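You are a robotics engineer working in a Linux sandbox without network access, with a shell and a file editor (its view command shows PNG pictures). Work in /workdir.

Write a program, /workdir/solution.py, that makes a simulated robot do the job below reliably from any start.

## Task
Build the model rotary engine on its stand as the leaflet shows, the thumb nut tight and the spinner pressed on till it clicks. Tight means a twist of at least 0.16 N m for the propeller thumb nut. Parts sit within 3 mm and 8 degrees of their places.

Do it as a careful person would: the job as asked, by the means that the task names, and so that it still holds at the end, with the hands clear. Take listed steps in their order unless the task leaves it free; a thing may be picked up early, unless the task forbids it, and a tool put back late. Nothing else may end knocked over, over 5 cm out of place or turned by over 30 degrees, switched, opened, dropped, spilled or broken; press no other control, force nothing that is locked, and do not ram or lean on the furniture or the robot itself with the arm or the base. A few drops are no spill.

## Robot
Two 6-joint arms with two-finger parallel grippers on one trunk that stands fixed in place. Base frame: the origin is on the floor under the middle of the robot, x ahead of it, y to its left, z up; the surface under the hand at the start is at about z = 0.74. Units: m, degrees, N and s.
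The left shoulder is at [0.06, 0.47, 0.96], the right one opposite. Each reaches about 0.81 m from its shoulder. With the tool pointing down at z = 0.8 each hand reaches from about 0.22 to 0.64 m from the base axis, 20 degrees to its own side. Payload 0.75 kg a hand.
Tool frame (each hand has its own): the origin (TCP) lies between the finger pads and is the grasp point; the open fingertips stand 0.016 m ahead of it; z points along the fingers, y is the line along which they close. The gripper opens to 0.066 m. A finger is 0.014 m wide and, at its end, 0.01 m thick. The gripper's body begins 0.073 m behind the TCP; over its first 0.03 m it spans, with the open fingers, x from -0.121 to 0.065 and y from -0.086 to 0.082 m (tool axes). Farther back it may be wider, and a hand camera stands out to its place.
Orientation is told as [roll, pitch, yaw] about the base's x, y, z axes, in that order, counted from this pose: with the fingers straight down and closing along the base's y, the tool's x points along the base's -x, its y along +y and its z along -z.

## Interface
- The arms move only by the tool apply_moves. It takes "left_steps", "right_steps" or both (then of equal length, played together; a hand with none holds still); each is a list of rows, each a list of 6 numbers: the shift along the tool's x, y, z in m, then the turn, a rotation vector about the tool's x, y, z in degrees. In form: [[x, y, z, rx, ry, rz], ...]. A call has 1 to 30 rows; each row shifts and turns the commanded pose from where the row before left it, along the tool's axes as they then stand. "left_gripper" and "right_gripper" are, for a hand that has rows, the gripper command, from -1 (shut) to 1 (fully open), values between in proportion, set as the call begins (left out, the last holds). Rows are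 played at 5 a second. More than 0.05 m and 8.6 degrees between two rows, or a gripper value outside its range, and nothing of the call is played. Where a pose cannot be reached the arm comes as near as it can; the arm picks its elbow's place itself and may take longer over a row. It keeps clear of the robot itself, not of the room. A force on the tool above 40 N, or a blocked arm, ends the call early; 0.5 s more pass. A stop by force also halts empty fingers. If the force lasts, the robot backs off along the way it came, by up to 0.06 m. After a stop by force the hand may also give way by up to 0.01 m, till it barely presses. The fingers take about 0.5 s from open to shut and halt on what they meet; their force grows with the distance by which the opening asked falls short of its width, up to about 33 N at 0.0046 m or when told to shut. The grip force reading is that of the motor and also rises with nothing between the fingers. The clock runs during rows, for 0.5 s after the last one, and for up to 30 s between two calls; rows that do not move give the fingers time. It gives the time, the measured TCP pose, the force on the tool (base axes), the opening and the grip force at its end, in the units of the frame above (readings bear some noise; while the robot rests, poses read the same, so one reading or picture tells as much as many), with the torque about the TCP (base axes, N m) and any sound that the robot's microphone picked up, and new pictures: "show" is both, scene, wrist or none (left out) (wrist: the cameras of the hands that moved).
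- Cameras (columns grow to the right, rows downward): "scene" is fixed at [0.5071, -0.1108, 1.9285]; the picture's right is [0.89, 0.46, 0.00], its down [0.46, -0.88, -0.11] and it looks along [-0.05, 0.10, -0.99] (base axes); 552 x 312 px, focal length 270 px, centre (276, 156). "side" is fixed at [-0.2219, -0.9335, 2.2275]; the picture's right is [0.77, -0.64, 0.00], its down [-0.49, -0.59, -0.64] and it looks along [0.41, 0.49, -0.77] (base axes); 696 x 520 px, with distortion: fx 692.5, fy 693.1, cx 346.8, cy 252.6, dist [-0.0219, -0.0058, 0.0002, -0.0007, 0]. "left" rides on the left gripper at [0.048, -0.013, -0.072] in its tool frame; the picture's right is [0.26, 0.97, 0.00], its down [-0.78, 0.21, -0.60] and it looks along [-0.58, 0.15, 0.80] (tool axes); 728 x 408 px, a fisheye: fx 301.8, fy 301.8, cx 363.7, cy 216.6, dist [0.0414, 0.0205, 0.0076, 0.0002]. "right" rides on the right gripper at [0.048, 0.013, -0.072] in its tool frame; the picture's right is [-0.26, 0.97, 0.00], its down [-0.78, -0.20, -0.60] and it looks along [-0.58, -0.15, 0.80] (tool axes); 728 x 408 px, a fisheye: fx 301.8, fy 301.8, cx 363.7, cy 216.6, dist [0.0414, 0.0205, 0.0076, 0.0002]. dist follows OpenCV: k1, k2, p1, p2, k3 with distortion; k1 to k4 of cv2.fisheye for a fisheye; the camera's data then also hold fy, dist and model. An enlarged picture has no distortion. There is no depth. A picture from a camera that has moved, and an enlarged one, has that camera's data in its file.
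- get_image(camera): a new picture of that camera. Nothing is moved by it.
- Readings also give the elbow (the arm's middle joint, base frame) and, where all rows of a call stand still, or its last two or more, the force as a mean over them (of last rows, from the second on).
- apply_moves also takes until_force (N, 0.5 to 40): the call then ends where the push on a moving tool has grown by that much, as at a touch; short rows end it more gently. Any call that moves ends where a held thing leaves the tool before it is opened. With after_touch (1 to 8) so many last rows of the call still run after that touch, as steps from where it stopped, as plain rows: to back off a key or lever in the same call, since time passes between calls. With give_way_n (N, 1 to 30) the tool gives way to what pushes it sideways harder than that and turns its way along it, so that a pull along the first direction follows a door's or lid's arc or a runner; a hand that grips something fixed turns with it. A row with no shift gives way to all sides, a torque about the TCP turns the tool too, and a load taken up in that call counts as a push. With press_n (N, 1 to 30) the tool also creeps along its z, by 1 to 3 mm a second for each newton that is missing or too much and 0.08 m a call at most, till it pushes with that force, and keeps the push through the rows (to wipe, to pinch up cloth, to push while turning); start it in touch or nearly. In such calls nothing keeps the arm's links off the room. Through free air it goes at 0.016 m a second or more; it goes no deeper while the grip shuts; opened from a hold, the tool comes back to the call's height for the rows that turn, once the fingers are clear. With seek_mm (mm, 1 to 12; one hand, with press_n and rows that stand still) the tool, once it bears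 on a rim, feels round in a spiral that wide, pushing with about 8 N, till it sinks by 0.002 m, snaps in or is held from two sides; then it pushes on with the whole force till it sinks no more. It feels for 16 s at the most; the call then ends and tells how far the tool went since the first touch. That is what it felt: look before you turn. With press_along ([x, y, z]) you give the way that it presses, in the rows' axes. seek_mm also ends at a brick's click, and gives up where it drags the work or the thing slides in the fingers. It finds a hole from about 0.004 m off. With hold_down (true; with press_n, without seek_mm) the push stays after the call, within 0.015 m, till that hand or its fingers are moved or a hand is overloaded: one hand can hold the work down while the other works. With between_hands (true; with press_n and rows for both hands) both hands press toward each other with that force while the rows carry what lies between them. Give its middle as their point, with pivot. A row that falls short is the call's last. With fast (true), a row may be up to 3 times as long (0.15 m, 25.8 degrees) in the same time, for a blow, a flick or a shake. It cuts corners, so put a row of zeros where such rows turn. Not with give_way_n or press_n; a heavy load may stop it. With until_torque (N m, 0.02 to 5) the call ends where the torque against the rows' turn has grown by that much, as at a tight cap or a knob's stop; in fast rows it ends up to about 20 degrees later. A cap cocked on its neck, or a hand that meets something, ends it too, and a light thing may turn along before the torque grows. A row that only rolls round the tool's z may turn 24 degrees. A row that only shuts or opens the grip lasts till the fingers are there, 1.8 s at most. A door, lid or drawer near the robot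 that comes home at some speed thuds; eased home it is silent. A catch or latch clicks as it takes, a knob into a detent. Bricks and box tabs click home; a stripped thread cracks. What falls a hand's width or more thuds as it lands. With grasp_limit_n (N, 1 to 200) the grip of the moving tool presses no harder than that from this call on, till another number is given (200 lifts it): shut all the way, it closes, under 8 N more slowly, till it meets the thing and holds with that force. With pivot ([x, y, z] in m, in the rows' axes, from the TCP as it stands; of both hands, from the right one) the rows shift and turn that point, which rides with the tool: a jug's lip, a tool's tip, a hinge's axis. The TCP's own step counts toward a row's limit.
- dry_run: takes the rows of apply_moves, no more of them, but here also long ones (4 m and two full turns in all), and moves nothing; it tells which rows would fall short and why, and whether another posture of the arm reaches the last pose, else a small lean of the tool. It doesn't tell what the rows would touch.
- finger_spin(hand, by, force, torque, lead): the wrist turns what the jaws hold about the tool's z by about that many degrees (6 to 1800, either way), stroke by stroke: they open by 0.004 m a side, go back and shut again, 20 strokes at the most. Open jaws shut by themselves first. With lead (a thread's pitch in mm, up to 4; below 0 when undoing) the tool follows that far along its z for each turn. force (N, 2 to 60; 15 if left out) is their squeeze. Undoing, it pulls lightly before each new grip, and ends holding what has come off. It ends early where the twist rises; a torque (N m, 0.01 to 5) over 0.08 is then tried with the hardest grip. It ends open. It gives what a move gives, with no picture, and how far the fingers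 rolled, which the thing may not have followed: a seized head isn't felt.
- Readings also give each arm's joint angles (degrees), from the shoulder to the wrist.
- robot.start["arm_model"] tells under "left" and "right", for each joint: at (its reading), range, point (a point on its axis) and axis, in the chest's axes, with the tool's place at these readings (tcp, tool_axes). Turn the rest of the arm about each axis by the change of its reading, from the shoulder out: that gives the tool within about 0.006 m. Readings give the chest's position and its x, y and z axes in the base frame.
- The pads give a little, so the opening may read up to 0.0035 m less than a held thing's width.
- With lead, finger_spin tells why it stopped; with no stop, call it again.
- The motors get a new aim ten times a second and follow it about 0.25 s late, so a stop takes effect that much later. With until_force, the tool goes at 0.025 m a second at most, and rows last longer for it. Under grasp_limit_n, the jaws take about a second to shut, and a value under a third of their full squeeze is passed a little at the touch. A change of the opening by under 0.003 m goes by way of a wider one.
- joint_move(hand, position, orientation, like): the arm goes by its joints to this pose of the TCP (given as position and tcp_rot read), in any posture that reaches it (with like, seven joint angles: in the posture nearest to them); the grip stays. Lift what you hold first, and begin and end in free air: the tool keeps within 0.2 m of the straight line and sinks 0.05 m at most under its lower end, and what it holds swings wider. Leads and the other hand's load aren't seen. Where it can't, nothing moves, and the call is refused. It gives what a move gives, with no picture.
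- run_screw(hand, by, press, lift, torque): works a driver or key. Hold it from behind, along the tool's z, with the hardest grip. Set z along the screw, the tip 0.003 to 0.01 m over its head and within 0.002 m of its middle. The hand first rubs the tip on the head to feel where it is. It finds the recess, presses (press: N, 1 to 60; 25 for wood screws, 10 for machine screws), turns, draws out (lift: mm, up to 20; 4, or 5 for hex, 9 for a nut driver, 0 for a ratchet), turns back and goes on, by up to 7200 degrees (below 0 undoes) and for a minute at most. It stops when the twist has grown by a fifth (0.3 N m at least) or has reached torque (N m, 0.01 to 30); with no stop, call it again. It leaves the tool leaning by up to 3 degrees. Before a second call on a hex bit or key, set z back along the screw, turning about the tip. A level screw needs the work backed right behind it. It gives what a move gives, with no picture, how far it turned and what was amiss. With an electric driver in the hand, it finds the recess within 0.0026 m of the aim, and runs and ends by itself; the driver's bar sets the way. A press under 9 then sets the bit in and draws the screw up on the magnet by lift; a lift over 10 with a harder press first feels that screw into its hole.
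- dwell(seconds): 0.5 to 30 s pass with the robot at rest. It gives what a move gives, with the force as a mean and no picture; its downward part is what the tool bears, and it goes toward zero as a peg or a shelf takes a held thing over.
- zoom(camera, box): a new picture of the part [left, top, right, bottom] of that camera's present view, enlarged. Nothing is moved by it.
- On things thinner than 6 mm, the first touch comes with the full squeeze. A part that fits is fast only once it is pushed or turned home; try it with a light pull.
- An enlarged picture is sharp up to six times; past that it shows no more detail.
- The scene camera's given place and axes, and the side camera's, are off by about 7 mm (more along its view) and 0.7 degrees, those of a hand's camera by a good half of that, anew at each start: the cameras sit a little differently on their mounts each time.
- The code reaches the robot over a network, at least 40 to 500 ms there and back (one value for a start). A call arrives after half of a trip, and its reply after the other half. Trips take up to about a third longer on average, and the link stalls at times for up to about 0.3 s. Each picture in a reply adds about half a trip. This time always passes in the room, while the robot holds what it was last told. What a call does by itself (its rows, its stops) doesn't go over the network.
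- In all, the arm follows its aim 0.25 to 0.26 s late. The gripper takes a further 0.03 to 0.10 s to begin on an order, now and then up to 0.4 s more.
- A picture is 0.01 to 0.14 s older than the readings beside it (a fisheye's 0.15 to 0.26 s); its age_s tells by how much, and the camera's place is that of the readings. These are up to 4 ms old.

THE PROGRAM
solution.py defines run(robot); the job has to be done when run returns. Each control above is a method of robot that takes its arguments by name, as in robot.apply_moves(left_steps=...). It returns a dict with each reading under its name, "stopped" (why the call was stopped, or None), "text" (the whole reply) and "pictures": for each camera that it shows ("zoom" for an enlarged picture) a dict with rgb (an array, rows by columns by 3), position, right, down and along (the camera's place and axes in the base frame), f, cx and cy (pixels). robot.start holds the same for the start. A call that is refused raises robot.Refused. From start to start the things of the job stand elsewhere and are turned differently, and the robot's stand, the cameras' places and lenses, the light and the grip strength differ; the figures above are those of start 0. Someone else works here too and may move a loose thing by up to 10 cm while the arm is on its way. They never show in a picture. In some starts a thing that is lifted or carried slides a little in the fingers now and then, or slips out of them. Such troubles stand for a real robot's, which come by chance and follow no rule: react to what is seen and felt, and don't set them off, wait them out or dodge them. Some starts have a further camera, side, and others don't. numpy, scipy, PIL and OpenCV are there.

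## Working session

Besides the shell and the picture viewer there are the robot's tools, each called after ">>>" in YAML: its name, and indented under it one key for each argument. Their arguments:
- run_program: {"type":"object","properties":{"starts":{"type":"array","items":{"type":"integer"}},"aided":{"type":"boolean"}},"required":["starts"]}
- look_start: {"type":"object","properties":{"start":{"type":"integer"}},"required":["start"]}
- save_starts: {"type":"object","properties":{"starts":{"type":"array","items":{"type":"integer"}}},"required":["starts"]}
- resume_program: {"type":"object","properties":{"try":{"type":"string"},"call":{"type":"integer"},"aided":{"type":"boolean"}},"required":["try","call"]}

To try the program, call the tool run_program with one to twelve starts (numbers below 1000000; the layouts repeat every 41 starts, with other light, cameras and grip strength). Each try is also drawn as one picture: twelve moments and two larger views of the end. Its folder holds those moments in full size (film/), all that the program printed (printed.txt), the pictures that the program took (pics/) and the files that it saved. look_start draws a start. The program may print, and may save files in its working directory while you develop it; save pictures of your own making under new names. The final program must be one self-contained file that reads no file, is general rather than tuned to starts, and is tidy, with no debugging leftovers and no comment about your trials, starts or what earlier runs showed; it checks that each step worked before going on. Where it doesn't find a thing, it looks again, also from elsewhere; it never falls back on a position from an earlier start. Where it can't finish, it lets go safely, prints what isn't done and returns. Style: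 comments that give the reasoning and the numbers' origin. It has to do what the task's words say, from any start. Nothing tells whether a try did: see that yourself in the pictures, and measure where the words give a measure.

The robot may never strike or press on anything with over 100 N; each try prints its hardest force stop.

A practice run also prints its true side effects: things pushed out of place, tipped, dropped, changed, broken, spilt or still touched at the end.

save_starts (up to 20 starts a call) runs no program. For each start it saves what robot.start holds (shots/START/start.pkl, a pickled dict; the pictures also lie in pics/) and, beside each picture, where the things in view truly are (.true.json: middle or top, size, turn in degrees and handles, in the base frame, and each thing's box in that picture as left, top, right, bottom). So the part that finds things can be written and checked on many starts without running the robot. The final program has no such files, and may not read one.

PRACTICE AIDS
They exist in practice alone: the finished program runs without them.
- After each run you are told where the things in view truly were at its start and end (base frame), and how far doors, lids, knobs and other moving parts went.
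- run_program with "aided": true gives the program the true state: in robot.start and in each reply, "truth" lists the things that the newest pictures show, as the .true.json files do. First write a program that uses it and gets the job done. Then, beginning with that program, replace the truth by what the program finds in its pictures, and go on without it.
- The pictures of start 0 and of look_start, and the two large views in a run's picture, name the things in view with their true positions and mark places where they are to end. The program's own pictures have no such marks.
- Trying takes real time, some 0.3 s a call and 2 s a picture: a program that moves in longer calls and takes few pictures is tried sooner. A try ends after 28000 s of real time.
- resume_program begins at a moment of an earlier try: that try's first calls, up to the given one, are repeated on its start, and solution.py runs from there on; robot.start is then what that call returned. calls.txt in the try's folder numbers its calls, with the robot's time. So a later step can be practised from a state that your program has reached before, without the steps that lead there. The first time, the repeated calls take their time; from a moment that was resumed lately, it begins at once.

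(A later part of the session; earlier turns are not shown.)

```bash
cd /workdir; cat src/l_top.py; cat src/h_bench.py
```

```text
from k_build import *

# ---------------------------------------------------------------- the thumb nut and the spinner

THREAD_TOP, PITCH = 135 * MM, 1.25 * MM     # where the nut meets the thread, and how far a turn takes it
NUT_OPENING = 44 * MM
TIGHT = 0.24            # N m: half as much again as is asked, yet within what the weakest grip can hold
LIGHT_GRIP = 12         # N: slips at about 0.15 N m, so that a quick stroke can't overtighten

Swing = collections.namedtuple('Swing', 'arm grasp yaws')


class Finisher(Builder):
    """The shaft is beyond the reach of an upright hand, so a slanting hand swings round the nut, stroke by stroke."""

    def centred(self, height, yaw=0.0):
        return pose(self.stand.pose[:3, 3] * [1, 1, 0] + Z * height, turn(Z * yaw))

    def best_swing(self):
        """The hand, the grasp and the falling yaws that give the longest strokes, high or low on the thread."""
        options, yaws = [], np.arange(220, -221, -5) * DEG
        for arm, pitch, flip in itertools.product(self.arms, np.arange(0, 51, 5) * DEG, (0, np.pi)):
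            grasp = gripping(np.array([9 * np.sin(pitch), 0, 4 + 5 * np.sin(pitch)]) * MM, turn(-Y * pitch) @ HAND_DOWN @ turn(Z * flip))
            poses = np.array([[self.centred(height, yaw) @ grasp for yaw in yaws] for height in (NUT.seat, SHAFT_TOP * MM)])
            good = np.all(arm.strain(poses) < 3, 0)
            good[1:] &= np.abs(np.diff(arm.rough(poses), axis=1)).max((0, 2)) < 12 * DEG
            space = Space(self.bench, arm, self.bench.all(NUT))
            good[good] = [space.hand(T, NUT_OPENING) > 1.5 * MM for T in poses[0][good]]
            run = max((list(run) for ok, run in itertools.groupby(range(len(yaws)), good.__getitem__) if ok), key=len, default=[])
            spare = max(len(run) - 29, 0) // 2
            options.append(Swing(arm, grasp, yaws[run[spare:len(run) - spare]]))
        best = max(options, key=lambda swing: len(swing.yaws))
        if len(best.yaws) < 6:
            raise Trouble('no hand can turn the thumb nut')
        return best

    def height_of(self, thing, arm, low, high):
        """How high a part sits on the shaft, by one hand's camera; None if it doesn't show."""
        view = arm.zoom_on(np.concatenate([extent(Thing(thing.kind, self.centred(height), None), 10 * MM) for height in (low, high)]))
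        hiding = self.occluders(view, thing)
        fit = Thing(thing.kind, self.centred((low + high) / 2), None)
        across = unit(np.cross(Z, view.pose[:3, 3] - fit.middle))
        fit.slide_to_fit([view], [hiding], np.array([Z, across]), max((high - low) / 2, 4 * MM))
        fit.spread = spread_of(0.5 * MM, 0.5 * DEG)
        share = fit.measure(view, 1 * MM, hiding)
        log('  height', thing.kind.name, (fit.pose[:3, 3] - self.stand.pose[:3, 3]) / MM, '%.2f' % share, level=1); show('h', view, fit)  #dev
        return fit.pose[2, 3] if share > 0.45 else None

    def bring_nut(self):
        goals = [Goal(self.centred(THREAD_TOP, yaw), 0, 30 * MM) for yaw in np.arange(0, 360, 10) * DEG]
        T = self.thread(self.fetch(NUT, next(iter(self.bench.loose(NUT)), None), goals), 6)
        self.slide_down(T)
        self.let_go(T)

    def stroke(self, nut, swing, yaws, grip, torque, most=np.inf):
        """Takes hold of the nut and turns it through some yaws, or till the twist has grown by a torque.

        With most, it goes a few degrees at a time, and also ends where the twist reads more than that.
        Returns the angle turned, and the twist last read, which counts as infinite if it stopped the turn.
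        """
        arm, start = swing.arm, self.centred(nut.pose[2, 3], yaws[0]) @ swing.grasp

        def path(angles, lift=0.0):
            return [arm.toward(T, arm.rough(T)) for T in (self.centred(nut.pose[2, 3] + lift, yaw) @ swing.grasp for yaw in angles)]

        def yaw_now():
            return np.mean(swing.yaws) + wrap(heading(arm.tool() @ inv(swing.grasp)) - np.mean(swing.yaws))

        arm.follow(path(np.linspace(yaw_now(), yaws[0], int(abs(yaws[0] - yaw_now()) / (8 * DEG)) + 2)[1:], 4 * MM), still=1)
        if not arm.settle(start, 1.2 * MM, 1.5 * MM, 2 * DEG):
            arm.jump(arm.aim)       # a stop may have left the commanded pose elsewhere than it is reckoned
            arm.settle(start, 1.2 * MM, 1.5 * MM, 2 * DEG)
        self.check(arm)
        before = gap(self.centred(nut.pose[2, 3], yaws[0]), arm.tool() @ inv(swing.grasp)) / U  #dev
        arm.send([], opening=0, still=4, grasp_limit_n=grip)
        width, tw = arm.opening, []  #dev
        rows = 4 if most < np.inf else len(yaws)
        for first in range(1, len(yaws), rows) if arm.opening > 2 * NUT.radius - 4.5 * MM else ():
            # Till the thread has caught, the nut needs a little push.
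            arm.follow(path(yaws[first:first + rows]), push=-Z * (0.5 + self.bench.setbacks) * (nut.pose[2, 3] > THREAD_TOP - PITCH),
                       until_torque=torque)
            tw.append(arm.twist)  #dev
            if arm.stopped or arm.twist > most:
                break
        turned, twist = yaws[0] - yaw_now(), np.inf if 'torque' in (arm.stopped or '') else arm.twist
        log(' stroke %.0f' % (turned / DEG), twist, tw, 'op %.1f %.1f' % (width / MM, arm.opening / MM), before[:3], gap(self.centred(nut.pose[2, 3], yaw_now()), arm.tool() @ inv(swing.grasp))[:3] / MM, 'h %.2f' % (nut.pose[2, 3] / MM))  #dev
        held = arm.opening > 2 * NUT.radius - 5 * MM and (twist == np.inf or not arm.stopped)
        arm.follow([arm.q], opening=NUT_OPENING, still=2, grasp_limit_n=200)
        if not held:
            raise Trouble('the fingers lose the thumb nut')
        return turned, twist

    def follow_nut(self, nut, arm):
        """Measures the nut's height with the watching camera, and its place with the working hand's."""
        height = self.height_of(nut, self.other(arm), nut.pose[2, 3] - 5 * MM, nut.pose[2, 3] + 3 * MM)
        nut.pose = self.centred(height or nut.pose[2, 3])
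        self.find_model(nut, [arm.zoom_on(extent(nut, 12 * MM))], nut.middle, nut.pose, 5 * MM)
        return height

    def fit_nut(self):
        nut = self.deliver(self.bring_nut)
        swing = self.best_swing()
        arm, yaws = swing.arm, swing.yaws
        log('swing', arm.side, swing.grasp[:3, 2], yaws[[0, -1]] / DEG)  #dev
        poses = [self.centred(nut.pose[2, 3], yaw) @ swing.grasp for yaw in np.linspace(yaws[0], yaws[-1], 7)]
        self.go(arm, shifted(poses[0], 30 * MM * way_out(poses[0])), NUT_OPENING)
        self.watch(arm, extent(nut, 1 * MM), poses[::-1])
        self.take_bearings(arm)
        self.follow_nut(nut, arm)
        # Quick, light strokes till the nut is within a turn of its seat.
        free, turned, start = [], 0, nut.pose[2, 3]
        while nut.pose[2, 3] > NUT.seat + PITCH:
            angle, twist = self.stroke(nut, swing, np.linspace(yaws[0], yaws[-1], int((yaws[0] - yaws[-1]) / (7 * DEG)) + 2), LIGHT_GRIP, 0.1)
            nut.pose, turned = shifted(nut.pose, -Z * PITCH * angle / (2 * np.pi)), turned + max(angle, 30 * DEG)
            free += [twist] * int(0 < twist < 0.2)
            self.follow_nut(nut, arm)
            if start - nut.pose[2, 3] < PITCH * (turned / (4 * np.pi) - 1):
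                raise Trouble('the thumb nut does not run down the thread')
        # Slow, firm strokes till two in a row are stopped by the twist; the second must hardly turn.
        firm, stops = yaws[max(len(yaws) // 2 - 5, 0)] - np.arange(0, min(51 * DEG, yaws[0] - yaws[-1]), 2 * DEG), 0
        most = np.median(free + [0.11]) + TIGHT - 0.03      # the joints' friction shows in the reading of a free turn as well
        for _ in range(24):
            angle, twist = self.stroke(nut, swing, firm, 200, TIGHT, most)
            stops = stops + 1 if twist > most else 0
            self.follow_nut(nut, arm)
            if stops > 1 and angle < 25 * DEG and nut.pose[2, 3] < NUT.seat + SEATED:
                break
        else:
            raise Trouble('the thumb nut does not get tight')
        self.probe(nut, swing, firm)  #dev
        self.shift(arm, 35 * MM * way_out(arm.tool()))
        self.pending = None

    def probe(self, *_): pass  #dev

    def clicked(self):
        """The spinner snaps as it goes home, and pops if it comes off again."""
        return [sound for sound in self.sounds if sound in ('snap', 'click', 'pop')][-1:] in (['snap'], ['click'])

    def press_spinner(self, T):
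        """Presses the held spinner on, gently at first, and opens the fingers before they can draw it off again."""
        arm = self.holder
        for force in (1, 2, 3, 4, 6, 8, 11):
            if self.clicked():
                break
            arm.follow([arm.toward(self.tool_for(shifted(T, Z * max(self.above(T) - 2 * MM, 0))), arm.q)], push=-force * Z, still=2)
            log(' press', force, gap(T, self.carried().pose) / U)  #dev
            self.check(arm)
        arm.send([], opening=opening_for(SPINNER), still=3)
        self.let_go(T)

    def bring_spinner(self):
        goals = [Goal(self.centred(SPINNER.seat, yaw), 0, 24 * MM) for yaw in np.arange(0, 360, 10) * DEG]
        goal = self.fetch(SPINNER, next(iter(self.bench.loose(SPINNER)), None), goals)
        self.sounds.clear()
        self.press_spinner(self.thread(goal, 4, self.bench.all(NUT)[0]))

    def fit_spinner(self):
        spinner = self.deliver(self.bring_spinner)
        if not self.clicked():
            move = choose(self.bench, self.arms, spinner, [Goal(self.seat(), 0, 0)])
            if move is None:
                raise Trouble('no hand can press the spinner on')
            self.grasp(move.arm, spinner, move.grasp)
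            self.guide = shifted(self.seat(), Z * (SHAFT_TOP * MM - SPINNER.seat))
            self.press_spinner(self.seat())
            self.find_placed(False)
        if not self.clicked() or spinner.pose[2, 3] > SPINNER.seat + 3 * MM:
            raise Trouble('the spinner does not click on')
        self.pending = None

    # ---- the whole job

    def fit_cylinder(self, number):
        self.slots = self.slots or slot_order(self.bench, self.arms, self.bench.all(CRANKCASE)[0])
        self.fit(self.bring_cylinder, self.slots[number])

    def steps(self):
        """The leaflet's steps in their order, by name."""
        def discs(*kinds):
            return {kind.name: functools.partial(self.fit, self.bring_disc, kind) for kind in kinds}

        return {'room round the stand': self.clear_site, **discs(RING, INTAKE, CRANKCASE),
                **{'cylinder %d' % (n + 1): functools.partial(self.fit_cylinder, n) for n in range(9)},
                **discs(COVER, PUSH_RODS, BOSS, PROPELLER, WASHER), NUT.name: self.fit_nut, SPINNER.name: self.fit_spinner}

    def stand_back(self):
        """Ends with both hands empty and away from the model, whatever went before."""
        for step in ([self.recover] * 2 + [self.lay_down_here] if self.holder else []) + [self.park]:
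            try:
                step()
            except (Trouble, self.robot.Refused) as trouble:
                print('While standing back:', trouble)

    def lay_down_here(self):
        """The last resort for a held thing: it is lowered till it touches something, and let go."""
        if self.holder:
            self.holder.sink(shifted(self.holder.tool(), -Z * self.carried().cloud()[:, 2].min()))
            self.let_go(self.carried().pose)

    def park(self):
        for arm in sorted(self.arms, key=lambda arm: -arm.tool()[2, 3]) if self.bench else ():
            self.travel(arm, arm.solve(self.parking(arm)))


def run(robot):
    job = Finisher(robot)
    left = job.steps()
    try:
        job.survey_twice()
        save(job, 'survey')  #dev
        for name, step in list(left.items()):
            log('STEP', name)  #dev
            job.attempt(step)
            del left[name]
            save(job, name.replace(' ', '_'))  #dev
        print('The engine is built.')
    except (Trouble, robot.Refused) as trouble:
        print('Stopped, because %s. Not done: %s.' % (trouble, ', '.join(left)))
    finally:
        job.stand_back()
from g_find import *

# ---------------------------------------------------------------- what lies on the bench

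# The most telling kinds come first, so that what they explain is not taken for something else.
KIT = {STAND: 1, RING: 1, INTAKE: 1, PROPELLER: 1, PUSH_RODS: 1, CRANKCASE: 1, COVER: 1, BOSS: 1, CYLINDER: 9,
       NUT: 1, WASHER: 1, SPINNER: 1, PEDESTAL: 3, PEG: 12}


class Bench:
    """The mat, the leaflet behind it, and the things found."""

    def __init__(self, middle, arms=()):
        self.middle, self.arms = middle, arms
        self.things = []
        self.setbacks = 0       # how often the present step has gone wrong
        self.leaflet = (-np.inf, np.inf)        # its ends along y
        self.reserved = np.zeros((0, 3))        # where a hand is to go, so that nothing is laid there

    @property
    def whim(self):
        """After a setback the costs of the grasps are shuffled by this much, so that another one gets its turn."""
        return 1.0 * self.setbacks

    def on_mat(self, point, margin=0.0):
        return np.all(np.abs(point - self.middle)[..., :2] < MAT_SIZE / 2 - margin, -1)

    def edge(self):
        """Points along the mat's edge, which a finger may meet with its flank."""
        corners = self.middle + np.c_[MAT_SIZE / 2 * [[1, 1], [1, -1], [-1, -1], [-1, 1]], np.zeros(4)]
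        return np.concatenate([np.linspace(a, b, int(norm(b - a) / (3 * MM))) for a, b in zip(corners, np.roll(corners, 1, 0))])

    def measure(self, views):
        """Finds the mat's edges and the leaflet's ends."""
        def profile(points, test):      # how much of each row of points passes, where any view shows it
            passed, shown = np.zeros((2, len(points)))
            for view in views:
                flat = points.reshape(-1, 3)
                valid = shows(view, flat) & (unit(view.pose[:3, 3] - flat)[:, 2] > 0.6)
                passed += (valid & test(view, colours_at(view, flat))).reshape(len(points), -1).sum(1)
                shown += valid.reshape(len(points), -1).sum(1)
            return passed / np.maximum(shown, 1)

        steps = np.arange(-30, 31) * MM
        for axis in (0, 1):
            out, along = np.eye(3)[axis], np.linspace(-0.45, 0.45, 60)[:, None] * MAT_SIZE[1 - axis] * np.eye(3)[1 - axis]
            green = [profile(self.middle + (steps[:, None, None] + sign * MAT_SIZE[axis] / 2) * out + along,
                             lambda view, rgb: is_mat(rgb)) - 0.4 for sign in (-1, 1)]
            self.middle = self.middle + out * steps[np.argmax(np.cumsum(green[1] - green[0]))]
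        y = self.middle[1] + np.arange(-0.5, 0.5, 0.01)
        strip = y[:, None, None] * Y + (self.middle[0] + MAT_SIZE[0] / 2 + np.arange(40, 76, 3)[:, None] * MM) * X
        paper = np.convolve(profile(strip, lambda view, rgb: likeness(view, rgb, 'paper') > 0.3), np.ones(3) / 3, 'same')
        total = np.r_[0, np.cumsum(paper - 0.25)]
        first, last = np.unravel_index(np.argmax(np.triu(total - total[:, None])), (len(total),) * 2)
        if last - first > 15:
            self.leaflet = (y[first] - 0.015, y[last - 1] + 0.015)

    def floor(self, points, margin=-3 * MM):
        return np.where(self.on_mat(points, margin), 0.0, TABLE)

    def headroom(self, points):
        """How far points are from mat, table and leaflet, which begins 15 mm behind the mat and leans by 28 degrees."""
        x, y, z = np.moveaxis(points, -1, 0)
        before = self.middle[0] + MAT_SIZE[0] / 2 + 12 * MM + 0.48 * z - x
        return np.minimum(z - self.floor(points), np.max([before, self.leaflet[0] - y, y - self.leaflet[1], z - 0.28], 0))

    def all(self, kind):
        return [thing for thing in self.things if thing.kind is kind]

    def loose(self, kind=None):
        return [thing for thing in self.things
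                if not thing.placed and thing.kind not in (PEG, PEDESTAL) and kind in (None, thing.kind)]

    def lying_on(self, thing):
        """A loose thing that reaches over this one, if any does."""
        own = thing.cloud()
        below = cKDTree(own[:, :2])
        for other in self.loose():
            points = other.cloud()
            points = points[below.query(points[:, :2], distance_upper_bound=2 * MM)[0] < 2 * MM]
            if other is not thing and len(points) > 12:
                under = own[cKDTree(points[:, :2]).query(own[:, :2], distance_upper_bound=3 * MM)[0] < 3 * MM]
                if points[:, 2].mean() > under[:, 2].mean():
                    return other
        return None

    def overshadowed(self, points, margin=0.0):
        """Whether the finished model would hang over a thing, given by its points, or hide it from the hands.

        The cylinders reach out 86 mm. To get behind the model, a hand has to lean right across it.
        """
        offsets = (points - self.all(STAND)[0].middle)[..., :2]
        x, y = np.moveaxis(offsets.mean(-2), -1, 0)
        return (norm(offsets).min(-1) < 86 * MM + margin) | (x > -30 * MM) & (np.abs(y) < 0.11 + margin)

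    def model(self, without=None):
        """The shape of the stand and of what has been built on it."""
        shape = Shape()
        for part in self.things:
            if part.placed and part is not without:
                shape.add(part.kind.sketch, part.pose, edges=False)
        return shape

    def plans(self, views):
        """Parts lie on the mat or just beside it; what lies farther off belongs to other work."""
        edge = MAT_SIZE / 2 + 0.09
        return [Plan(view, self.middle[:2] - edge, self.middle[:2] + edge) for view in views]

    def explained(self, point, kind):
        """Whether a thing already found lies at this place."""
        for thing in self.things:
            local = apply(inv(thing.pose), point)
            if thing.kind is CYLINDER:
                if norm(local[:2] - [np.clip(local[0], 0, 55 * MM), 0]) < 13 * MM or norm(point - thing.middle) < 15 * MM:
                    return True
            elif thing.kind not in (PEG, PEDESTAL) or kind in (PEG, PEDESTAL):
                if norm((point - thing.middle)[:2]) < thing.kind.radius + min(kind.radius, 10 * MM) / 2:
                    return True
        return False

    def search(self, views, kinds=KIT):
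        """Adds what the views show of the kinds that are not complete yet. Returns the things added."""
        plans, added = self.plans(views), []
        for kind in kinds:
            wanted = KIT[kind] - len(self.all(kind))
            if wanted <= 0:
                continue
            fits, tried = [], []
            for score, eye, ray, angle in sorted((p for plan in plans for p in plan.peaks(kind, 0.25)), key=lambda p: -p[0]):
                point = eye + ray
                if (not self.on_mat(point, -0.055) or self.headroom(point) < 0 or self.explained(point, kind)
                        or any(norm(point - p) < max(kind.radius, 16 * MM) for p in tried)):
                    continue
                tried.append(point)
                chosen = best_views(views, point, 30 * MM if kind is CYLINDER else kind.radius)
                floors = [0] + [TABLE] * (not self.on_mat(point, 10 * MM)) + [9 * MM] * (kind in (PROPELLER, WASHER, NUT))
                if chosen:
                    thing = identify(kind, chosen, eye, ray, angle, floors)
                    fits.append((thing.share * (1 if kind is CYLINDER else thing.colour_match(chosen)), thing))
                if sum(merit > 0.55 for merit, _ in fits) >= wanted or len(tried) >= wanted + 4:
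                    break
            for merit, thing in sorted(fits, key=lambda fit: -fit[0]):
                if merit > 0.3 and len(self.all(kind)) < KIT[kind] and not self.explained(thing.middle, kind):
                    thing.merit = merit
                    self.things.append(thing)
                    added.append(thing)
        return added
```

```bash
cd /workdir; nproc; free -m; cat lg.sh; for s in 493 494 497 509 514 531 503; do ./lg.sh "033*$s" 0 'checkpoint' | tail -1; done; ls runs/033*494 | head -30; ls runs/033*494/pics | wc -l; wc -l runs/033*494/calls.txt; pgrep -af mem.log
```

```text
2
               total        used        free      shared  buff/cache   available
Mem:            3987         315        3730          13         131        3671
Swap:              0           0           0
#!/bin/bash
# lg.sh run maxlevel [grep]
for d in $(ls -d /workdir/runs/$1); do echo "## $d"; awk -F'|' -v m=${2:-0} '!/^[0-9]\|/ || $1<=m' $d/log.txt | sed 's/^[0-9]|//; s/  */ /g; s/\[ /[/g; s/ \]/]/g' | grep -E "${3:-.}"; done
2292|3021 == checkpoint washer 2292 cpu 738 rss 315
2097|2769 == checkpoint washer 2097 cpu 730 rss 314
2035|3128 == checkpoint washer 2035 cpu 659 rss 287
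1629|2373 == checkpoint washer 1629 cpu 576 rss 295
2033|2976 == checkpoint washer 2033 cpu 685 rss 312
1895|3016 == checkpoint washer 1895 cpu 711 rss 316
1979|2830 == checkpoint propeller 1979 cpu 750 rss 312
ck_crankcase.pkl
ck_crankcase_cover.pkl
ck_cylinder_1.pkl
ck_cylinder_2.pkl
ck_cylinder_3.pkl
ck_cylinder_4.pkl
ck_cylinder_5.pkl
ck_cylinder_6.pkl
ck_cylinder_7.pkl
ck_cylinder_8.pkl
ck_cylinder_9.pkl
ck_intake_pipe_ring.pkl
ck_mounting_ring.pkl
ck_propeller.pkl
ck_propeller_boss.pkl
ck_push_rod_ring.pkl
ck_room_round_the_stand.pkl
ck_survey.pkl
ck_washer.pkl
im000.jpg
im001.jpg
im002.jpg
im003.jpg
im004.jpg
im005.jpg
im006.jpg
im007.jpg
im008.jpg
im009.jpg
im010.jpg
968wc: 'runs/033*494/calls.txt': No such file or directory
```

```bash
cd /workdir; cat src/g_find.py
```

```text
from f_survey import *

# ---------------------------------------------------------------- finding things in pictures

# Colours against the mat's in the same picture, which takes out the light and the camera's cast:
# log(red / green), log(blue / green), their spreads, and the range of log(green).
COLOURS = {'steel': (0.28, 0.21, 0.10, 0.10, 0.15, 1.5), 'dark': (0.28, 0.20, 0.10, 0.10, -3, -0.2),
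           'grey': (0.28, 0.22, 0.13, 0.13, -3, 1.5), 'paper': (0.28, 0.17, 0.10, 0.12, 0.2, 1.5),
           'red': (1.0, 0.09, 0.22, 0.12, -1.2, 0.3), 'copper': (0.85, -0.36, 0.18, 0.2, -0.9, 0.5),
           'wood': (0.72, -0.03, 0.22, 0.15, -0.9, 0.35), 'brass': (0.42, -0.7, 0.15, 0.3, -0.4, 1.0),
           'bright brass': (0.36, -0.52, 0.17, 0.32, -0.5, 1.2), 'pine': (0.52, -0.25, 0.10, 0.14, -0.2, 0.8)}
MAT_COLOUR = np.array([100.0, 128.0, 101.0])       # for a picture with no mat in it


def likeness(view, rgb, colour):
    """How well pixels of a view match a named colour, from 0 to 1. Polished metal may glare white."""
    if not hasattr(view, 'mat_colour'):
        pixels = view.rgb[::4, ::4].reshape(-1, 3)
        green = pixels[is_mat(pixels)]
        view.mat_colour = np.median(green, 0) if len(green) > 500 else MAT_COLOUR
    tone = np.log((rgb + 4.0) / (view.mat_colour + 4))
    u, v, du, dv, low, high = COLOURS[colour]
    light = tone[..., 1]
    match = np.exp(-0.5 * (((tone[..., 0] - light - u) / du) ** 2 + ((tone[..., 2] - light - v) / dv) ** 2
                           + ((light - np.clip(light, low, high)) / 0.15) ** 2))
    return np.maximum(match, 0.6 * (rgb[..., :2].min(-1) > 240)) if colour == 'steel' or 'brass' in colour else match


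# The polished spinner mirrors the mat at its rim, and shows best by the lamps' glints, which fade outward.
GLINT_HEIGHT, GLINT_RINGS = 18 * MM, (2, 6, 10.5)


def glint(rings):
    """A score from the log brightness on those three rings."""
    return 2 * np.minimum(rings[0] - rings[1], 1.5 * (rings[1] - rings[2]))


def own_fingers(view):
    """The fingers in the camera's frame."""
    if not hasattr(view, 'fingers'):
        view.fingers = Shape().add(fingers_shape(view.opening), inv(view.pose) @ view.tool, edges=False)
    return view.fingers


def cover_of(view, others):
    """All that may hide a thing, in the camera's frame: the fingers, and other shapes, each given with its pose."""
    cover = Shape().add(own_fingers(view))
    for shape, T in others:
        cover.add(shape, inv(view.pose) @ T, edges=False)
    return cover


def shows(view, points):
    """Which points are in the picture and clear of the fingers."""
    p = apply(inv(view.pose), points)
    return view.inside(view.project(p), 2) & (p[:, 2] > 0.02) & ~own_fingers(view).hides(p, np.zeros(3), 2 * MM)


def colours_at(view, points):
    pixels = np.clip(view.project(apply(inv(view.pose), points)), 0, view.size - 1).astype(int)
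    return view.rgb[pixels[:, 1], pixels[:, 0]]


class Thing:
    """A thing's pose in the mat's frame, with its covariance."""

    def __init__(self, kind, T, spread):
        self.kind, self.pose, self.spread = kind, T, spread
        self.share, self.placed = 0.0, False

    @property
    def middle(self):
        return apply(self.pose, self.kind.middle)

    @property
    def tilt(self):
        return np.arccos(np.clip(self.pose[2, 2], -1, 1))

    def cloud(self):
        return apply(self.pose, self.kind.cloud)

    def measure(self, view, reach=3 * MM, others=(), shape=None, about=None):
        """Takes in one picture, as a Kalman filter does. Returns the share of the edges found.

        about is the middle of what the picture shows of the thing.
        """
        to_camera, cover = inv(view.pose), cover_of(view, others)
        about = self.middle if about is None else about
        # What a single picture gets wrong, however sharp it is: depth and lean most of all.
        ray, lever = about - view.pose[:3, 3], np.eye(6)
        lever[:3, 3:] = np.cross(np.eye(3), about - self.pose[:3, 3])
        own = lever @ spread_of([0.15 * MM, 0.15 * MM, self.kind.blur * norm(ray)], np.array([0.6, 0.6, 0.25]) * DEG,
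                                np.column_stack([*square_to(unit(ray)), unit(ray)])) @ lever.T
        B, prior = np.kron(np.eye(2), to_camera[:3, :3]), self.spread + own + view.doubt
        T, H, share = fit_shape(view, shape or self.kind.sketch, to_camera @ self.pose, B @ prior @ B.T, reach, cover)
        gain = self.spread @ np.linalg.inv(prior)
        learnt = prior - np.linalg.inv(np.linalg.inv(prior) + B.T @ H @ B)
        self.pose = nudged(self.pose, gain @ gap(self.pose, view.pose @ T))
        self.spread = self.spread - gain @ learnt @ gain.T
        return share

    def slide_to_fit(self, views, others, ways, reach, pull=0.03):
        """Tries shifts along one or two ways, and makes the one at which the pictures show most of the edges.

        A shift by the whole reach must gain the share pull.
        """
        steps = np.arange(-reach, reach + 0.1 * MM, MM / 3)
        shifts = np.array(list(itertools.product(steps, repeat=len(ways)))) @ ways
        shares = np.mean([shares_shifted(view, self.kind.sketch, inv(view.pose) @ self.pose, shifts @ view.pose[:3, :3],
                                         cover_of(view, hiding)) for view, hiding in zip(views, others)], 0)
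        self.pose = shifted(self.pose, shifts[np.argmax(shares - pull * (norm(shifts) / reach) ** 2)])
        best = np.argmax(shares); log('   slid', shifts[best] / MM, '%.2f next %.2f' % (shares[best], shares[norm(shifts - shifts[best]) > 1.5 * MM].max()), level=2)  #dev

    def seen(self, views, T=None, width=1 * MM, shape=None, others=None):
        """The share of its edges that the pictures show. others gives for each of them what else may hide it."""
        T, shape = self.pose if T is None else T, shape or self.kind.sketch
        covers = map(cover_of, views, others) if others else map(own_fingers, views)
        return np.mean([share_seen(view, shape, inv(view.pose) @ T, width, cover) for view, cover in zip(views, covers)])

    def fit(self, views, reach=4 * MM):
        """Fits to several pictures, coarsely and then finely, and notes how much of the thing they show."""
        spread = self.spread
        for step in (reach, reach / 2):
            self.spread = spread
            for view in views:
                self.measure(view, step)
        self.share = self.seen(views, width=0.8 * MM)
        return self

    def colour_match(self, views):
        kind = self.kind
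        if kind is SPINNER:     # its edges are faint, so a good glint counts for more than a full match
            circle = apply(self.pose, Z * GLINT_HEIGHT) + np.multiply.outer(GLINT_RINGS, radial(np.arange(24) * 15 * DEG)) * MM
            rings = [[np.log(colours_at(view, points)[:, 2] + 20.0).mean() for points in circle] for view in views]
            return np.clip(4 * glint(np.mean(rings, 0)), 0, 1.6)
        radius = {RING: 0.8, PEG: 0.3}.get(kind, 0.6) * kind.radius
        points = apply(self.pose, radius * radial(np.arange(36) * 10 * DEG) + Z * kind.height)
        match = np.mean([np.percentile(likeness(view, colours_at(view, points), kind.colour), 65) for view in views])
        return min(1.0, 0.2 + 1.3 * match)


class Plan:
    """A view flattened onto a level plane, a millimetre to the pixel, for sliding templates over."""

    HEIGHT = 10 * MM

    def __init__(self, view, low, high):
        self.view = view
        rays = view.rays(view.size * [[0, 0], [0, 1], [1, 0], [1, 1]]) @ view.pose[:3, :3].T
        corners = view.pose[:2, 3] + rays[:, :2] * (view.pose[2, 3] - self.HEIGHT) / np.maximum(-rays[:, 2:], 0.4)
        self.origin = np.maximum(corners.min(0), low)
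        count = np.maximum((np.minimum(corners.max(0), high) - self.origin) / MM, 8).astype(int)
        points = np.stack(np.broadcast_arrays(*np.ix_(*map(np.arange, count)), 0), -1) * MM + [*self.origin, self.HEIGHT]
        coarse = points[::4, ::4]
        valid = shows(view, coarse.reshape(-1, 3)).reshape(coarse.shape[:2]).astype(np.float32)
        self.valid = cv2.erode(cv2.resize(valid, tuple(count[::-1])), np.ones((5, 5), np.uint8))
        blur = max(0.4 * view.f * MM / view.pose[2, 3], 0.5)
        self.rgb = cv2.remap(cv2.GaussianBlur(view.rgb, (0, 0), blur),
                             view.project(apply(inv(view.pose), points)).astype(np.float32), None, cv2.INTER_LINEAR)
        light = np.log(self.rgb.astype(np.float32) + 20)
        gx, gy = (cv2.Sobel(light, -1, i, 1 - i, scale=1 / 8) for i in (0, 1))
        power = (gx ** 2 + gy ** 2).sum(2) + 0.08 ** 2
        # Edges by twice their direction, so that dark on light and light on dark agree.
        self.edges = [part.sum(2) / power * self.valid for part in (gx ** 2 - gy ** 2, 2 * gx * gy)]

    def mean(self, field, kernel):
        return cv2.filter2D(field, -1, (kernel / np.abs(kernel).sum()).astype(np.float32), borderType=cv2.BORDER_CONSTANT)

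    def colour(self, name):
        return likeness(self.view, self.rgb, name).astype(np.float32) * self.valid

    def round_score(self, kind):
        radius = kind.radius / MM
        x, y = np.mgrid[(slice(-int(radius) - 8, int(radius) + 9),) * 2]
        r, angle = np.hypot(x, y), 2 * np.arctan2(y, x)

        def circle(at):
            band = np.exp(-0.5 * ((r - at) / (0.5 + 0.02 * at)) ** 2)
            return 2 / np.pi * sum(self.mean(e, band * wave(angle)) for e, wave in zip(self.edges, (np.cos, np.sin)))

        inner = {RING: 16.4, STAND: 0, PEG: 0, PEDESTAL: 0}.get(kind, BORE)
        face, colour = (r > inner + bool(inner)) & (r < 0.9 * radius), self.colour(kind.colour)
        score = self.mean(colour, face * 1.0) - 0.7 * self.mean(colour, ((r > radius + 3) & (r < radius + 8)) * 1.0)
        return 0.4 * score + (0.4 * circle(radius) + 0.2 * circle(inner) if inner else 0.6 * circle(radius))

    def glint_score(self):
        r = np.hypot(*np.mgrid[-13:14, -13:14])
        light = np.log(self.rgb[..., 2].astype(np.float32) + 20)
        return (glint([self.mean(light, (np.abs(r - at) < 2) * 1.0) for at in GLINT_RINGS])
                * cv2.erode(self.valid, np.uint8(r < 12), borderValue=0) * (self.mean(self.colour('steel'), (r < 4) * 1.0) > 0.3))

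    def cylinder_score(self):
        """The best score over all directions, and that direction; worked out at half the resolution."""
        x, y = 2 * np.mgrid[-18:19, -18:19]
        grey = cv2.resize(self.colour('grey'), None, fx=0.5, fy=0.5, interpolation=cv2.INTER_AREA)
        angles, scores = np.arange(0, 180, 10) * DEG, []
        for angle in angles:
            along, across = np.abs(x * np.cos(angle) + y * np.sin(angle)), np.abs(y * np.cos(angle) - x * np.sin(angle))
            scores.append(2.4 * self.mean(grey, sum(weight * mask / mask.sum() for weight, mask in (
                (1, (along < 25) & (across < 9)), (-1, (along < 25) & (across > 12) & (across < 17)),
                (-0.4, (along > 29) & (along < 34) & (across < 9))))))
        size = self.valid.shape[::-1]
        return (cv2.resize(np.max(scores, 0), size, interpolation=cv2.INTER_CUBIC),
                cv2.resize(angles[np.argmax(scores, 0)], size, interpolation=cv2.INTER_NEAREST))

    def peaks(self, kind, least):
        """Likely places of a kind, each as its score, the place of its top's middle, and a direction."""
        score, angle = self.cylinder_score() if kind is CYLINDER else (self.glint_score() if kind is SPINNER else self.round_score(kind), None)
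        eye, found = self.view.pose[:3, 3], []
        for i, j in zip(*np.nonzero((score > least) & (score >= cv2.dilate(score, np.ones((15, 15), np.uint8))))):
            ray = np.r_[self.origin + np.array([i, j]) * MM, self.HEIGHT] - eye
            found.append((score[i, j], eye, ray, 0 if angle is None else angle[i, j]))
        return found


class Patch:
    """The part of a view round a cylinder, as votes for and against each pixel's being grey, or brass."""

    def __init__(self, view, point):
        self.view, self.to_camera = view, inv(view.pose)
        p = apply(self.to_camera, point)
        self.zoom = 2.5 * p[2] / MM / view.f        # to 2.5 pixels a millimetre
        self.corner = view.project(p) - 130 / self.zoom
        grid = (self.corner + np.stack(np.meshgrid(*[np.arange(260)] * 2), -1) / self.zoom).astype(np.float32)
        rgb = cv2.remap(cv2.GaussianBlur(view.rgb, (0, 0), max(0.4 / self.zoom, 0.5)), grid, None, cv2.INTER_LINEAR)
        valid = view.inside(grid) & (self.mask(own_fingers(view).solids, np.eye(4)) == 0)
        self.grey = (np.minimum(3 * likeness(view, rgb, 'grey'), 2) - 1).astype(np.float32) * valid
        self.brass = (2 * likeness(view, rgb, 'brass')).astype(np.float32) * valid

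    def mask(self, solids, T):
        mask = np.zeros((260, 260), np.uint8)
        for *_, corners in solids:
            pixels = np.clip((self.view.project(apply(T, corners)) - self.corner) * self.zoom, -2000, 2000)
            cv2.fillConvexPoly(mask, cv2.convexHull(np.int32(pixels * 16)), 1, shift=4)
        return mask

    def score(self, T):
        """About 1 where the cylinder's outline holds just the grey, and its spark plug lies on brass."""
        *body, plug = CYLINDER.sketch.solids
        body, plug = self.mask(body, self.to_camera @ T), self.mask([plug], self.to_camera @ T)
        return (np.sum(self.grey[body > 0]) + 4 * np.sum(self.brass[plug > body])) / (1050 * 2.5 ** 2)

    def merit(self, T):
        """From 0 to 1: grey inside the outline and not round it, and brass at the plug."""
        *body, plug = CYLINDER.sketch.solids
        body, plug = self.mask(body, self.to_camera @ T), self.mask([plug], self.to_camera @ T)
        near, far = (cv2.dilate(body, np.ones((n, n), np.uint8)) for n in (7, 25))
        if not body.any():
            return 0.0
        brass = np.sum(self.brass[cv2.dilate(plug, np.ones((5, 5), np.uint8)) > 0]) / 100
        return (self.grey[body > 0].mean() - self.grey[far > near].mean()) / 2 * np.clip(0.75 + brass, 0, 1)


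RESTING = spread_of([3 * MM, 3 * MM, 0.4 * MM], [0.4 * DEG, 0.4 * DEG, 5 * DEG])
LEANING = spread_of([4 * MM, 4 * MM, 5 * MM], [9 * DEG, 9 * DEG, 5 * DEG])


def best_turn(thing, views, angles, axis=Z, width=1.2 * MM):
    """Turns a thing about one of its axes by the angle at which the pictures show most of it."""
    thing.pose = max((thing.pose @ spun(axis * angle) for angle in angles), key=lambda T: thing.seen(views, T, width))


def climb(score, T, moves, sizes):
    """Tries moves of falling size on a pose for as long as they raise its score."""
    best = score(T)
    for size in sizes:
        for _ in range(8):
            before = best
            for move in moves:
                for way in (size, -size):
                    trial = move(T, way)
                    value = score(trial)
                    if value > best:
                        best, T = value, trial
                        break
            if best == before:
                break
    return best, T


def fit_cylinder(views, guesses, exact=False):
    """A cylinder by its outline, since its many fins lead the edges astray.

    exact, for close views from two sides, goes on to its lean, its roll, and then all its edges.
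    """
    centre = pose(X * 28 * MM)
    patches = [Patch(view, (guesses[0] @ centre)[:3, 3]) for view in views]

    def outline(T):
        return np.mean([patch.score(T) for patch in patches])

    def slide(way):
        return lambda T, by: shifted(T, way(T) * by * MM)

    def swing(axis):
        return lambda T, by: nudged(T @ centre, np.r_[0, 0, 0, axis(T) * by * 2 * DEG]) @ inv(centre)

    def across(T):
        return unit(np.cross(Z, T[:3, 0]))

    level = [slide(lambda T: T[:3, 0]), slide(across), swing(lambda T: Z)]
    T = max((climb(outline, T, level, (3, 1)) for T in guesses), key=lambda fit: fit[0])[1]
    thing = Thing(CYLINDER, T, LEANING)
    if exact:
        _, T = climb(outline, T, level + [slide(lambda T: unit(T[:3, 3] - views[0].pose[:3, 3])), swing(across)], (3, 1.5, 0.7))
        T = pose(T[:3, 3], np.column_stack([T[:3, 0], across(T), np.cross(T[:3, 0], across(T))]))
        rolls = [T @ spun(X * angle) for angle in np.arange(-135, 136, 7.5) * DEG]
        thing.pose = max(rolls, key=lambda T: 3 * outline(T) + thing.seen(views, T, 1 * MM, CYLINDER_ENDS))
        for shape, reach in ((CYLINDER_ENDS, 2 * MM), (CYLINDER.shape, 1 * MM)):
            thing.spread = spread_of(1.5 * MM, [5 * DEG, 3 * DEG, 2 * DEG], thing.pose[:3, :3])
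            for view in views:
                thing.measure(view, reach, shape=shape)
    thing.share = max(patch.merit(thing.pose) for patch in patches)
    return thing


def identify(kind, views, eye, ray, angle, floors):
    """The best fit of a kind that lies along a ray, either resting level on one of the floors or leaning."""
    height = GLINT_HEIGHT if kind is SPINNER else kind.height
    tops = [eye + ray * (floor + height - eye[2]) / ray[2] for floor in floors]
    if kind is CYLINDER:
        return fit_cylinder(views, [pose(top - 27 * MM * radial(way), turn(Z * way))
                                    for top in tops for way in (angle, angle + np.pi)])
    tries = []
    for top in tops:
        thing = Thing(kind, pose(top - Z * height), RESTING)
        if kind.fold:
            best_turn(thing, views[:2], np.arange(0, 360 / kind.fold, 3) * DEG, width=2 * MM)
        if kind is SPINNER:     # the glint lies to the side of the lamps
            thing.slide_to_fit(views, [()] * len(views), np.array([X, Y]), 8 * MM)
        tries.append(thing.fit(views, (2 if kind is SPINNER else 4) * MM))
    best = max(tries, key=lambda thing: thing.share)
    if kind.fold == 3 and kind is not STAND:        # spokes and slots come every 40 degrees, the holes every 120
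        best_turn(best, views, NINTHS[:3])
    best = Thing(kind, best.pose, RESTING).fit(views, 2 * MM)
    if kind in (STAND, SPINNER, PEG, PEDESTAL):
        return best
    leaning = [Thing(kind, best.pose, LEANING).fit(views, 6 * MM)]
    if max(best.share, leaning[0].share) < 0.68 and best.colour_match(views) > 0.5:
        # It may lie over the mat's edge or on another thing, so other heights along the ray are tried too.
        seeds = [pose(eye + ray * (height + up * MM - eye[2]) / ray[2], turn(way * lean * DEG)) @ pose(-Z * height, best.pose[:3, :3])
                 for lean, ups in ((9, (-6, 0, 6, 12)), (18, (-5, 1, 7, 13, 19)), (30, (-2, 4, 10, 16, 22))) for up in ups
                 for way in radial(heading(best.pose) + np.arange(8) * 45 * DEG)]
        seeds.sort(key=lambda T: -best.seen(views[:2], T, 1.5 * MM))
        leaning += [Thing(kind, T, LEANING).fit(views, 4 * MM) for T in seeds[:4]]
    leaning = max(leaning, key=lambda thing: thing.share)
    return leaning if leaning.share > best.share + 0.05 else best


def best_views(views, point, radius, count=3):
    """The views that show most of a round patch, the steepest and nearest first."""
    rim = point + radius * radial(np.arange(12) * 30 * DEG)
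    shares = [shows(view, rim).mean() * (unit(view.pose[:3, 3] - point)[2] > 0.55) for view in views]
    ranked = sorted(zip(shares, views), key=lambda s: -s[0] + norm(s[1].pose[:3, 3] - point))
    return [view for share, view in ranked if share > 0.8 * max(shares) > 0][:count]
```

```bash
cd /workdir; ./lg.sh '033*506' 1 | awk -F'|' '$1>=690 && $1<=1150' | grep -vE 'bearings|align|slide|choose cyl.*at \[.*\] roll.* [0-9]+$' | cut -c1-190 | head -120
```

```text
690|1025 before [0.14 0.32 -0.06 0.03 0.12 -0.15] share 0.56
699|1033 TROUBLE the fingers do not get down beside the cylinder
715|1058 model [-2.81 -6.49 0.08 5.44] [0.67 0.67]
725|1073 inspect cylinder [395.64 82.37 10.75] z [-0. 0. 1.] merit 0.75
731|1089 before [-0.14 -0.06 0.07 -0.04 -0.03 -0.04] share 0.65
743|1099 TROUBLE the fingers do not get down beside the cylinder
760|1125 model [0.14 -0.1 0.03 0.51] [0.69 0.69]
770|1141 inspect cylinder [393.77 81.35 10.48] z [-0. 0. 1.] merit 0.75
776|1157 before [0.09 0.18 0.07 0.06 0.21 -0.18] share 0.56
784|1165 at grasp [0.57 -0.94 0.7 -0.1 0.4 -0.1]
785|1166 shut 19.7 25.2 [1.69 -0.35 0.65 0.03 0.14 -0.35]
793|1173 grip [0.17 0.5 0.72 0.19 -0.16 -0.06] [0.66 0.66 0.66 0.59] opening 19.7 lean -0 [28.71 -0.13 -5.03]
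794|1180 watch [-0.96 0.1 0.26] 0.28 own [0.58 -0.81] hidden 0.00
804|1193 grip [0.12 0.04 0.14 0.1 0.06 -0.2] [0.63 0.63] opening 19.7 lean -0 [28.76 -0.15 -5.13]
804|1193 grip [-0.03 -0. -0.17 -0.35 0.15 0.06] [0.61 0.61] opening 19.7 lean -0 [28.72 -0.14 -5.14]
804|1193 model [0.55 -0.43 0.24 0.62] [0.19 0.31]
809|1200 over [0.41 0.2 4.47 0.14 0.19 -0.44] False
816|1205 grip [0.06 -0.01 0.14 0.28 -0.22 -0.08] [0.64 0.64] opening 19.7 lean -0 [28.75 -0.17 -5.13]
816|1205 grip [-0.03 -0. -0.21 -0.41 0.26 0.05] [0.62 0.62] opening 19.7 lean -0 [28.7 -0.15 -5.13]
816|1205 model [0.6 0.27 0.39 0.59] [0.2 0.13]
819|1210 over [-0.08 0.07 4.11 0.32 -0.08 -0.06] False
825|1213 grip [0.05 0.01 0.21 0.46 -0.2 -0.08] [0.63 0.63] opening 19.7 lean -0 [28.76 -0.17 -5.11]
825|1213 grip [-0.02 0. -0.17 -0.33 0.27 0.04] [0.62 0.62] opening 19.7 lean 0 [28.72 -0.14 -5.11]
825|1213 model [0.25 0.37 0.12 0.41] [0.21 0.15]
825|1213 TROUBLE the cylinder and the crankcase do not show together
833|1223 grip [0.03 0. 0.2 0.29 -0.13 -0.09] [0.65 0.65 0.65 0.57] opening 19.7 lean -0 [28.76 -0.15 -5.17]
840|1240 grip [-0.03 0. -0.17 0.07 0.27 -0.07] [0.66 0.66] opening 19.7 lean 0 [28.74 -0.06 -5.03]
845|1245 put down [0.24 -1.06 0.1 0.26 0.31 -0.23]
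858|1262 model [0.16 -0.09 -0.16 -0.11] [0.71 0.66]
869|1283 inspect cylinder [588.97 -101.89 10.44] z [0. 0. 1.] merit 0.80
874|1294 before [0.08 0.25 0.11 0.11 0.02 0.07] share 0.53
882|1302 at grasp [-0.7 0.4 0.19 0.19 0.11 -0.1]
883|1303 shut 19.4 25.4 [-0.22 0.9 0.09 0.29 0.01 -0.04]
891|1310 grip [0.48 0.3 0.49 0.64 0.29 -0.25] [0.65 0.65 0.65 0.52] opening 19.4 lean 0 [27.05 -0.1 -4.92]
893|1321 watch [-0.96 0.1 0.26] 0.28 own [0.38 -0.93] hidden 0.00
903|1334 grip [-0.11 -0.01 -0.07 0. 0.04 0.15] [0.62 0.62] opening 19.4 lean 0 [27.04 -0.06 -4.85]
903|1334 grip [-0.01 0. -0.14 -0.3 0.2 0.02] [0.6 0.6 0.6 0.6 0.24 0.26] opening 19.4 lean 1 [27.01 -0.04 -4.85]
903|1334 model [0.05 0.06 0.04 1.09] [0.27 0.34]
906|1344 over [0.06 0.21 3.42 0.15 -0.08 0.02] False
911|1346 grip [0.02 0. 0.1 0.21 -0.25 0.02] [0.62 0.62] opening 19.4 lean 0 [27.04 -0.09 -4.86]
911|1346 grip [-0. -0. -0.11 -0.24 0.19 0.] [0.6 0.6] opening 19.4 lean 1 [27.01 -0.07 -4.86]
911|1346 model [0.34 -0.09 0.48 1.14] [0.25 0.36]
911|1346 over [-0.14 0.28 3.73 0.13 -0.16 0.04] False
916|1352 grip [-0.01 0. 0.14 0.32 -0.17 0.] [0.61 0.61] opening 19.4 lean 0 [27.04 -0.08 -4.84]
916|1352 grip [-0.01 -0. -0.14 -0.3 0.13 0.02] [0.6 0.6] opening 19.4 lean 1 [27.01 -0.07 -4.84]
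916|1352 model [0.32 0.01 0.52 1.06] [0.25 0.36]
916|1352 TROUBLE the cylinder and the crankcase do not show together
924|1361 grip [0.1 0.02 0.21 0.36 -0.01 -0.14] [0.61 0.61 0.61 0.49] opening 19.4 lean 0 [27.07 -0.1 -4.88]
931|1378 grip [-0.04 0.03 0.01 -0.23 -0.19 0.14] [0.63 0.63] opening 19.4 lean 0 [27.06 -0.14 -4.93]
937|1384 put down [0.26 0.2 0.24 -0.07 -0.11 -0.17]
950|1400 model [-0.02 0.05 0.07 0.02] [0.73 0.68]
961|1419 inspect cylinder [589.44 -100.43 10.25] z [0. 0. 1.] merit 0.78
966|1426 before [-0.34 -0.17 0.15 0.02 0.19 -0.1] share 0.61
971|1431 at grasp [-0.04 1.17 0.15 -0.06 0.12 0.08]
972|1433 shut 19.6 25.3 [0.58 1.27 0.02 0.02 -0.1 0.01]
980|1440 grip [-0.16 0.07 -0.02 0.16 -0.01 0.04] [0.69 0.69 0.68 0.69] opening 19.6 lean 0 [26.48 0.16 -4.97]
982|1451 watch [-0.96 0.1 0.26] 0.28 own [-0.15 -0.99] hidden 0.00
992|1463 grip [-0.03 -0.09 0.12 0.02 -0.06 -0.] [0.72 0.72] opening 19.6 lean 0 [26.38 0.19 -5.08]
992|1463 grip [0. -0. -0.04 -0.07 0.01 -0.02] [0.66 0.66] opening 19.6 lean 0 [26.38 0.19 -5.07]
992|1463 model [-0.46 -0.55 0.24 2.08] [0.35 0.34]
1000|1473 over [-0.79 0.15 4.57 0.11 -0.23 -0.01] False
1007|1478 grip [0.01 -0.02 0.02 0.08 -0.06 0.01] [0.73 0.73] opening 19.6 lean 0 [26.36 0.18 -5.05]
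1007|1478 grip [0.03 0.01 -0.06 -0.09 -0.02 -0.06] [0.66 0.66] opening 19.6 lean -0 [26.37 0.17 -5.03]
1007|1478 model [-0.28 0.64 0.34 1.74] [0.34 0.13]
1013|1486 over [-0.13 0.08 2.8 -0.03 0.09 0.03] False
1018|1489 grip [-0.03 0.02 0.09 0.13 0.09 0.05] [0.73 0.73] opening 19.6 lean 0 [26.4 0.19 -5.06]
1018|1489 grip [0.03 0.01 -0.02 -0.03 -0.02 -0.06] [0.66 0.66] opening 19.6 lean 0 [26.4 0.19 -5.06]
1018|1489 model [0.04 0.35 0.4 3.97] [0.45 0.31]
1025|1499 over [-0.03 -0.27 5.14 0.05 0.05 0.11] True
1031|1502 grip [-0. 0.1 0.3 0.01 0.11 0.05] [0.7 0.7] opening 19.6 lean 0 [26.5 0.17 -4.95]
1031|1502 grip [-0.04 0. -0.03 -0.07 0.17 0.08] [0.65 0.65] opening 19.6 lean 0 [26.5 0.19 -4.94]
1031|1502 model [0.06 0.63 0.12 1.71] [0.34 0.14]
1031|1502 TROUBLE the cylinder and the crankcase do not show together
1039|1512 grip [0.04 0.12 0. 0.09 0.16 -0.07] [0.68 0.68 0.68 0.68] opening 19.6 lean 1 [26.63 0.18 -4.89]
1045|1523 grip [-0.07 -0.06 0.01 -0.29 -0.42 0.01] [0.69 0.69] opening 19.6 lean 0 [26.54 0.16 -4.92]
1050|1528 put down [1.66 -0.34 0.46 0.29 -0.32 0.34]
1064|1546 model [-0.08 -0.37 0.12 0.15] [0.67 0.66]
1078|1568 inspect cylinder [591.3 -80.87 10.79] z [0. 0. 1.] merit 0.72
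1084|1579 before [-0.01 0.44 -0.05 0.06 0.07 0.19] share 0.55
1088|1583 at grasp [-0.07 -0.68 0.19 -0.16 0.21 -0.12]
1089|1585 shut 19.6 24.9 [0.11 0.09 0.29 -0.24 0.28 -0.11]
1094|1589 grip [0.33 0.09 0.06 0.43 0.34 -0.26] [0.65 0.65 0.65 0.65] opening 19.6 lean 0 [28.11 -0.07 -4.81]
1095|1595 watch [-0.96 0.09 0.26] 0.28 own [0.63 -0.77] hidden 0.00
1105|1607 grip [0.05 0.03 0.08 0.18 -0.06 -0.02] [0.63 0.63] opening 19.6 lean 0 [28.15 -0.11 -4.8]
1105|1607 grip [-0.03 -0. -0.15 -0.3 0.1 0.05] [0.62 0.62] opening 19.6 lean 0 [28.12 -0.1 -4.8]
1105|1607 model [-0.09 0.02 0.26 2.95] [0.88 0.88]
1110|1615 over [0.47 0.37 5.08 0.53 -0.23 -0.23] True
1116|1618 grip [0.03 -0.02 0.35 0.21 -0.36 -0.02] [0.62 0.62] opening 19.6 lean -0 [28.12 -0.16 -4.81]
1116|1618 grip [-0.01 0. -0.13 -0.29 0.23 0.01] [0.62 0.62] opening 19.6 lean 0 [28.1 -0.13 -4.81]
1116|1618 model [-0.12 0.17 0.84 1.82] [0.89 0.73]
1119|1624 over [-0.13 -0.19 4.3 0.09 -0.5 0.51] True
1124|1626 grip [-0. 0.02 0.96 0.38 -0.21 -0.02] [0.61 0.61] opening 19.6 lean 0 [28.14 -0.14 -4.75]
1124|1626 grip [-0.01 -0. -0.15 -0.35 0.25 0.02] [0.62 0.61] opening 19.6 lean 0 [28.12 -0.11 -4.76]
1124|1626 model [-0.03 0.28 0.39 1.81] [0.88 0.87]
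1128|1633 over [-0.17 0.28 2.38 0.15 -0.02 -0.1] True
1139|1642 grip [-0.01 -1.16 8.83 13.06 0.29 0.05] [0.31 0.32 0.67 0.67 0.59 0.35] opening 19.6 lean -0 [29.38 -0.18 -6.76]
1139|1642 entry [1. -0.69 -4.97] seen [0.9 -1.95 3.55 13.96 0.03 -0.58]
1140|1648 TROUBLE the cylinder has shifted too far in the fingers
1140|1648 Stopped, because the cylinder has shifted too far in the fingers. Not done: cylinder 4, cylinder 5, cylinder 6, cylinder 7, cylinder 8, cylinder 9, crankcase cover, push rod ring, 
1149|1656 grip [-0.02 -0.03 0.31 0.34 0.23 0.05] [0.62 0.62 0.62 0.62] opening 19.4 lean -0 [29.45 -0.13 -6.89]
```

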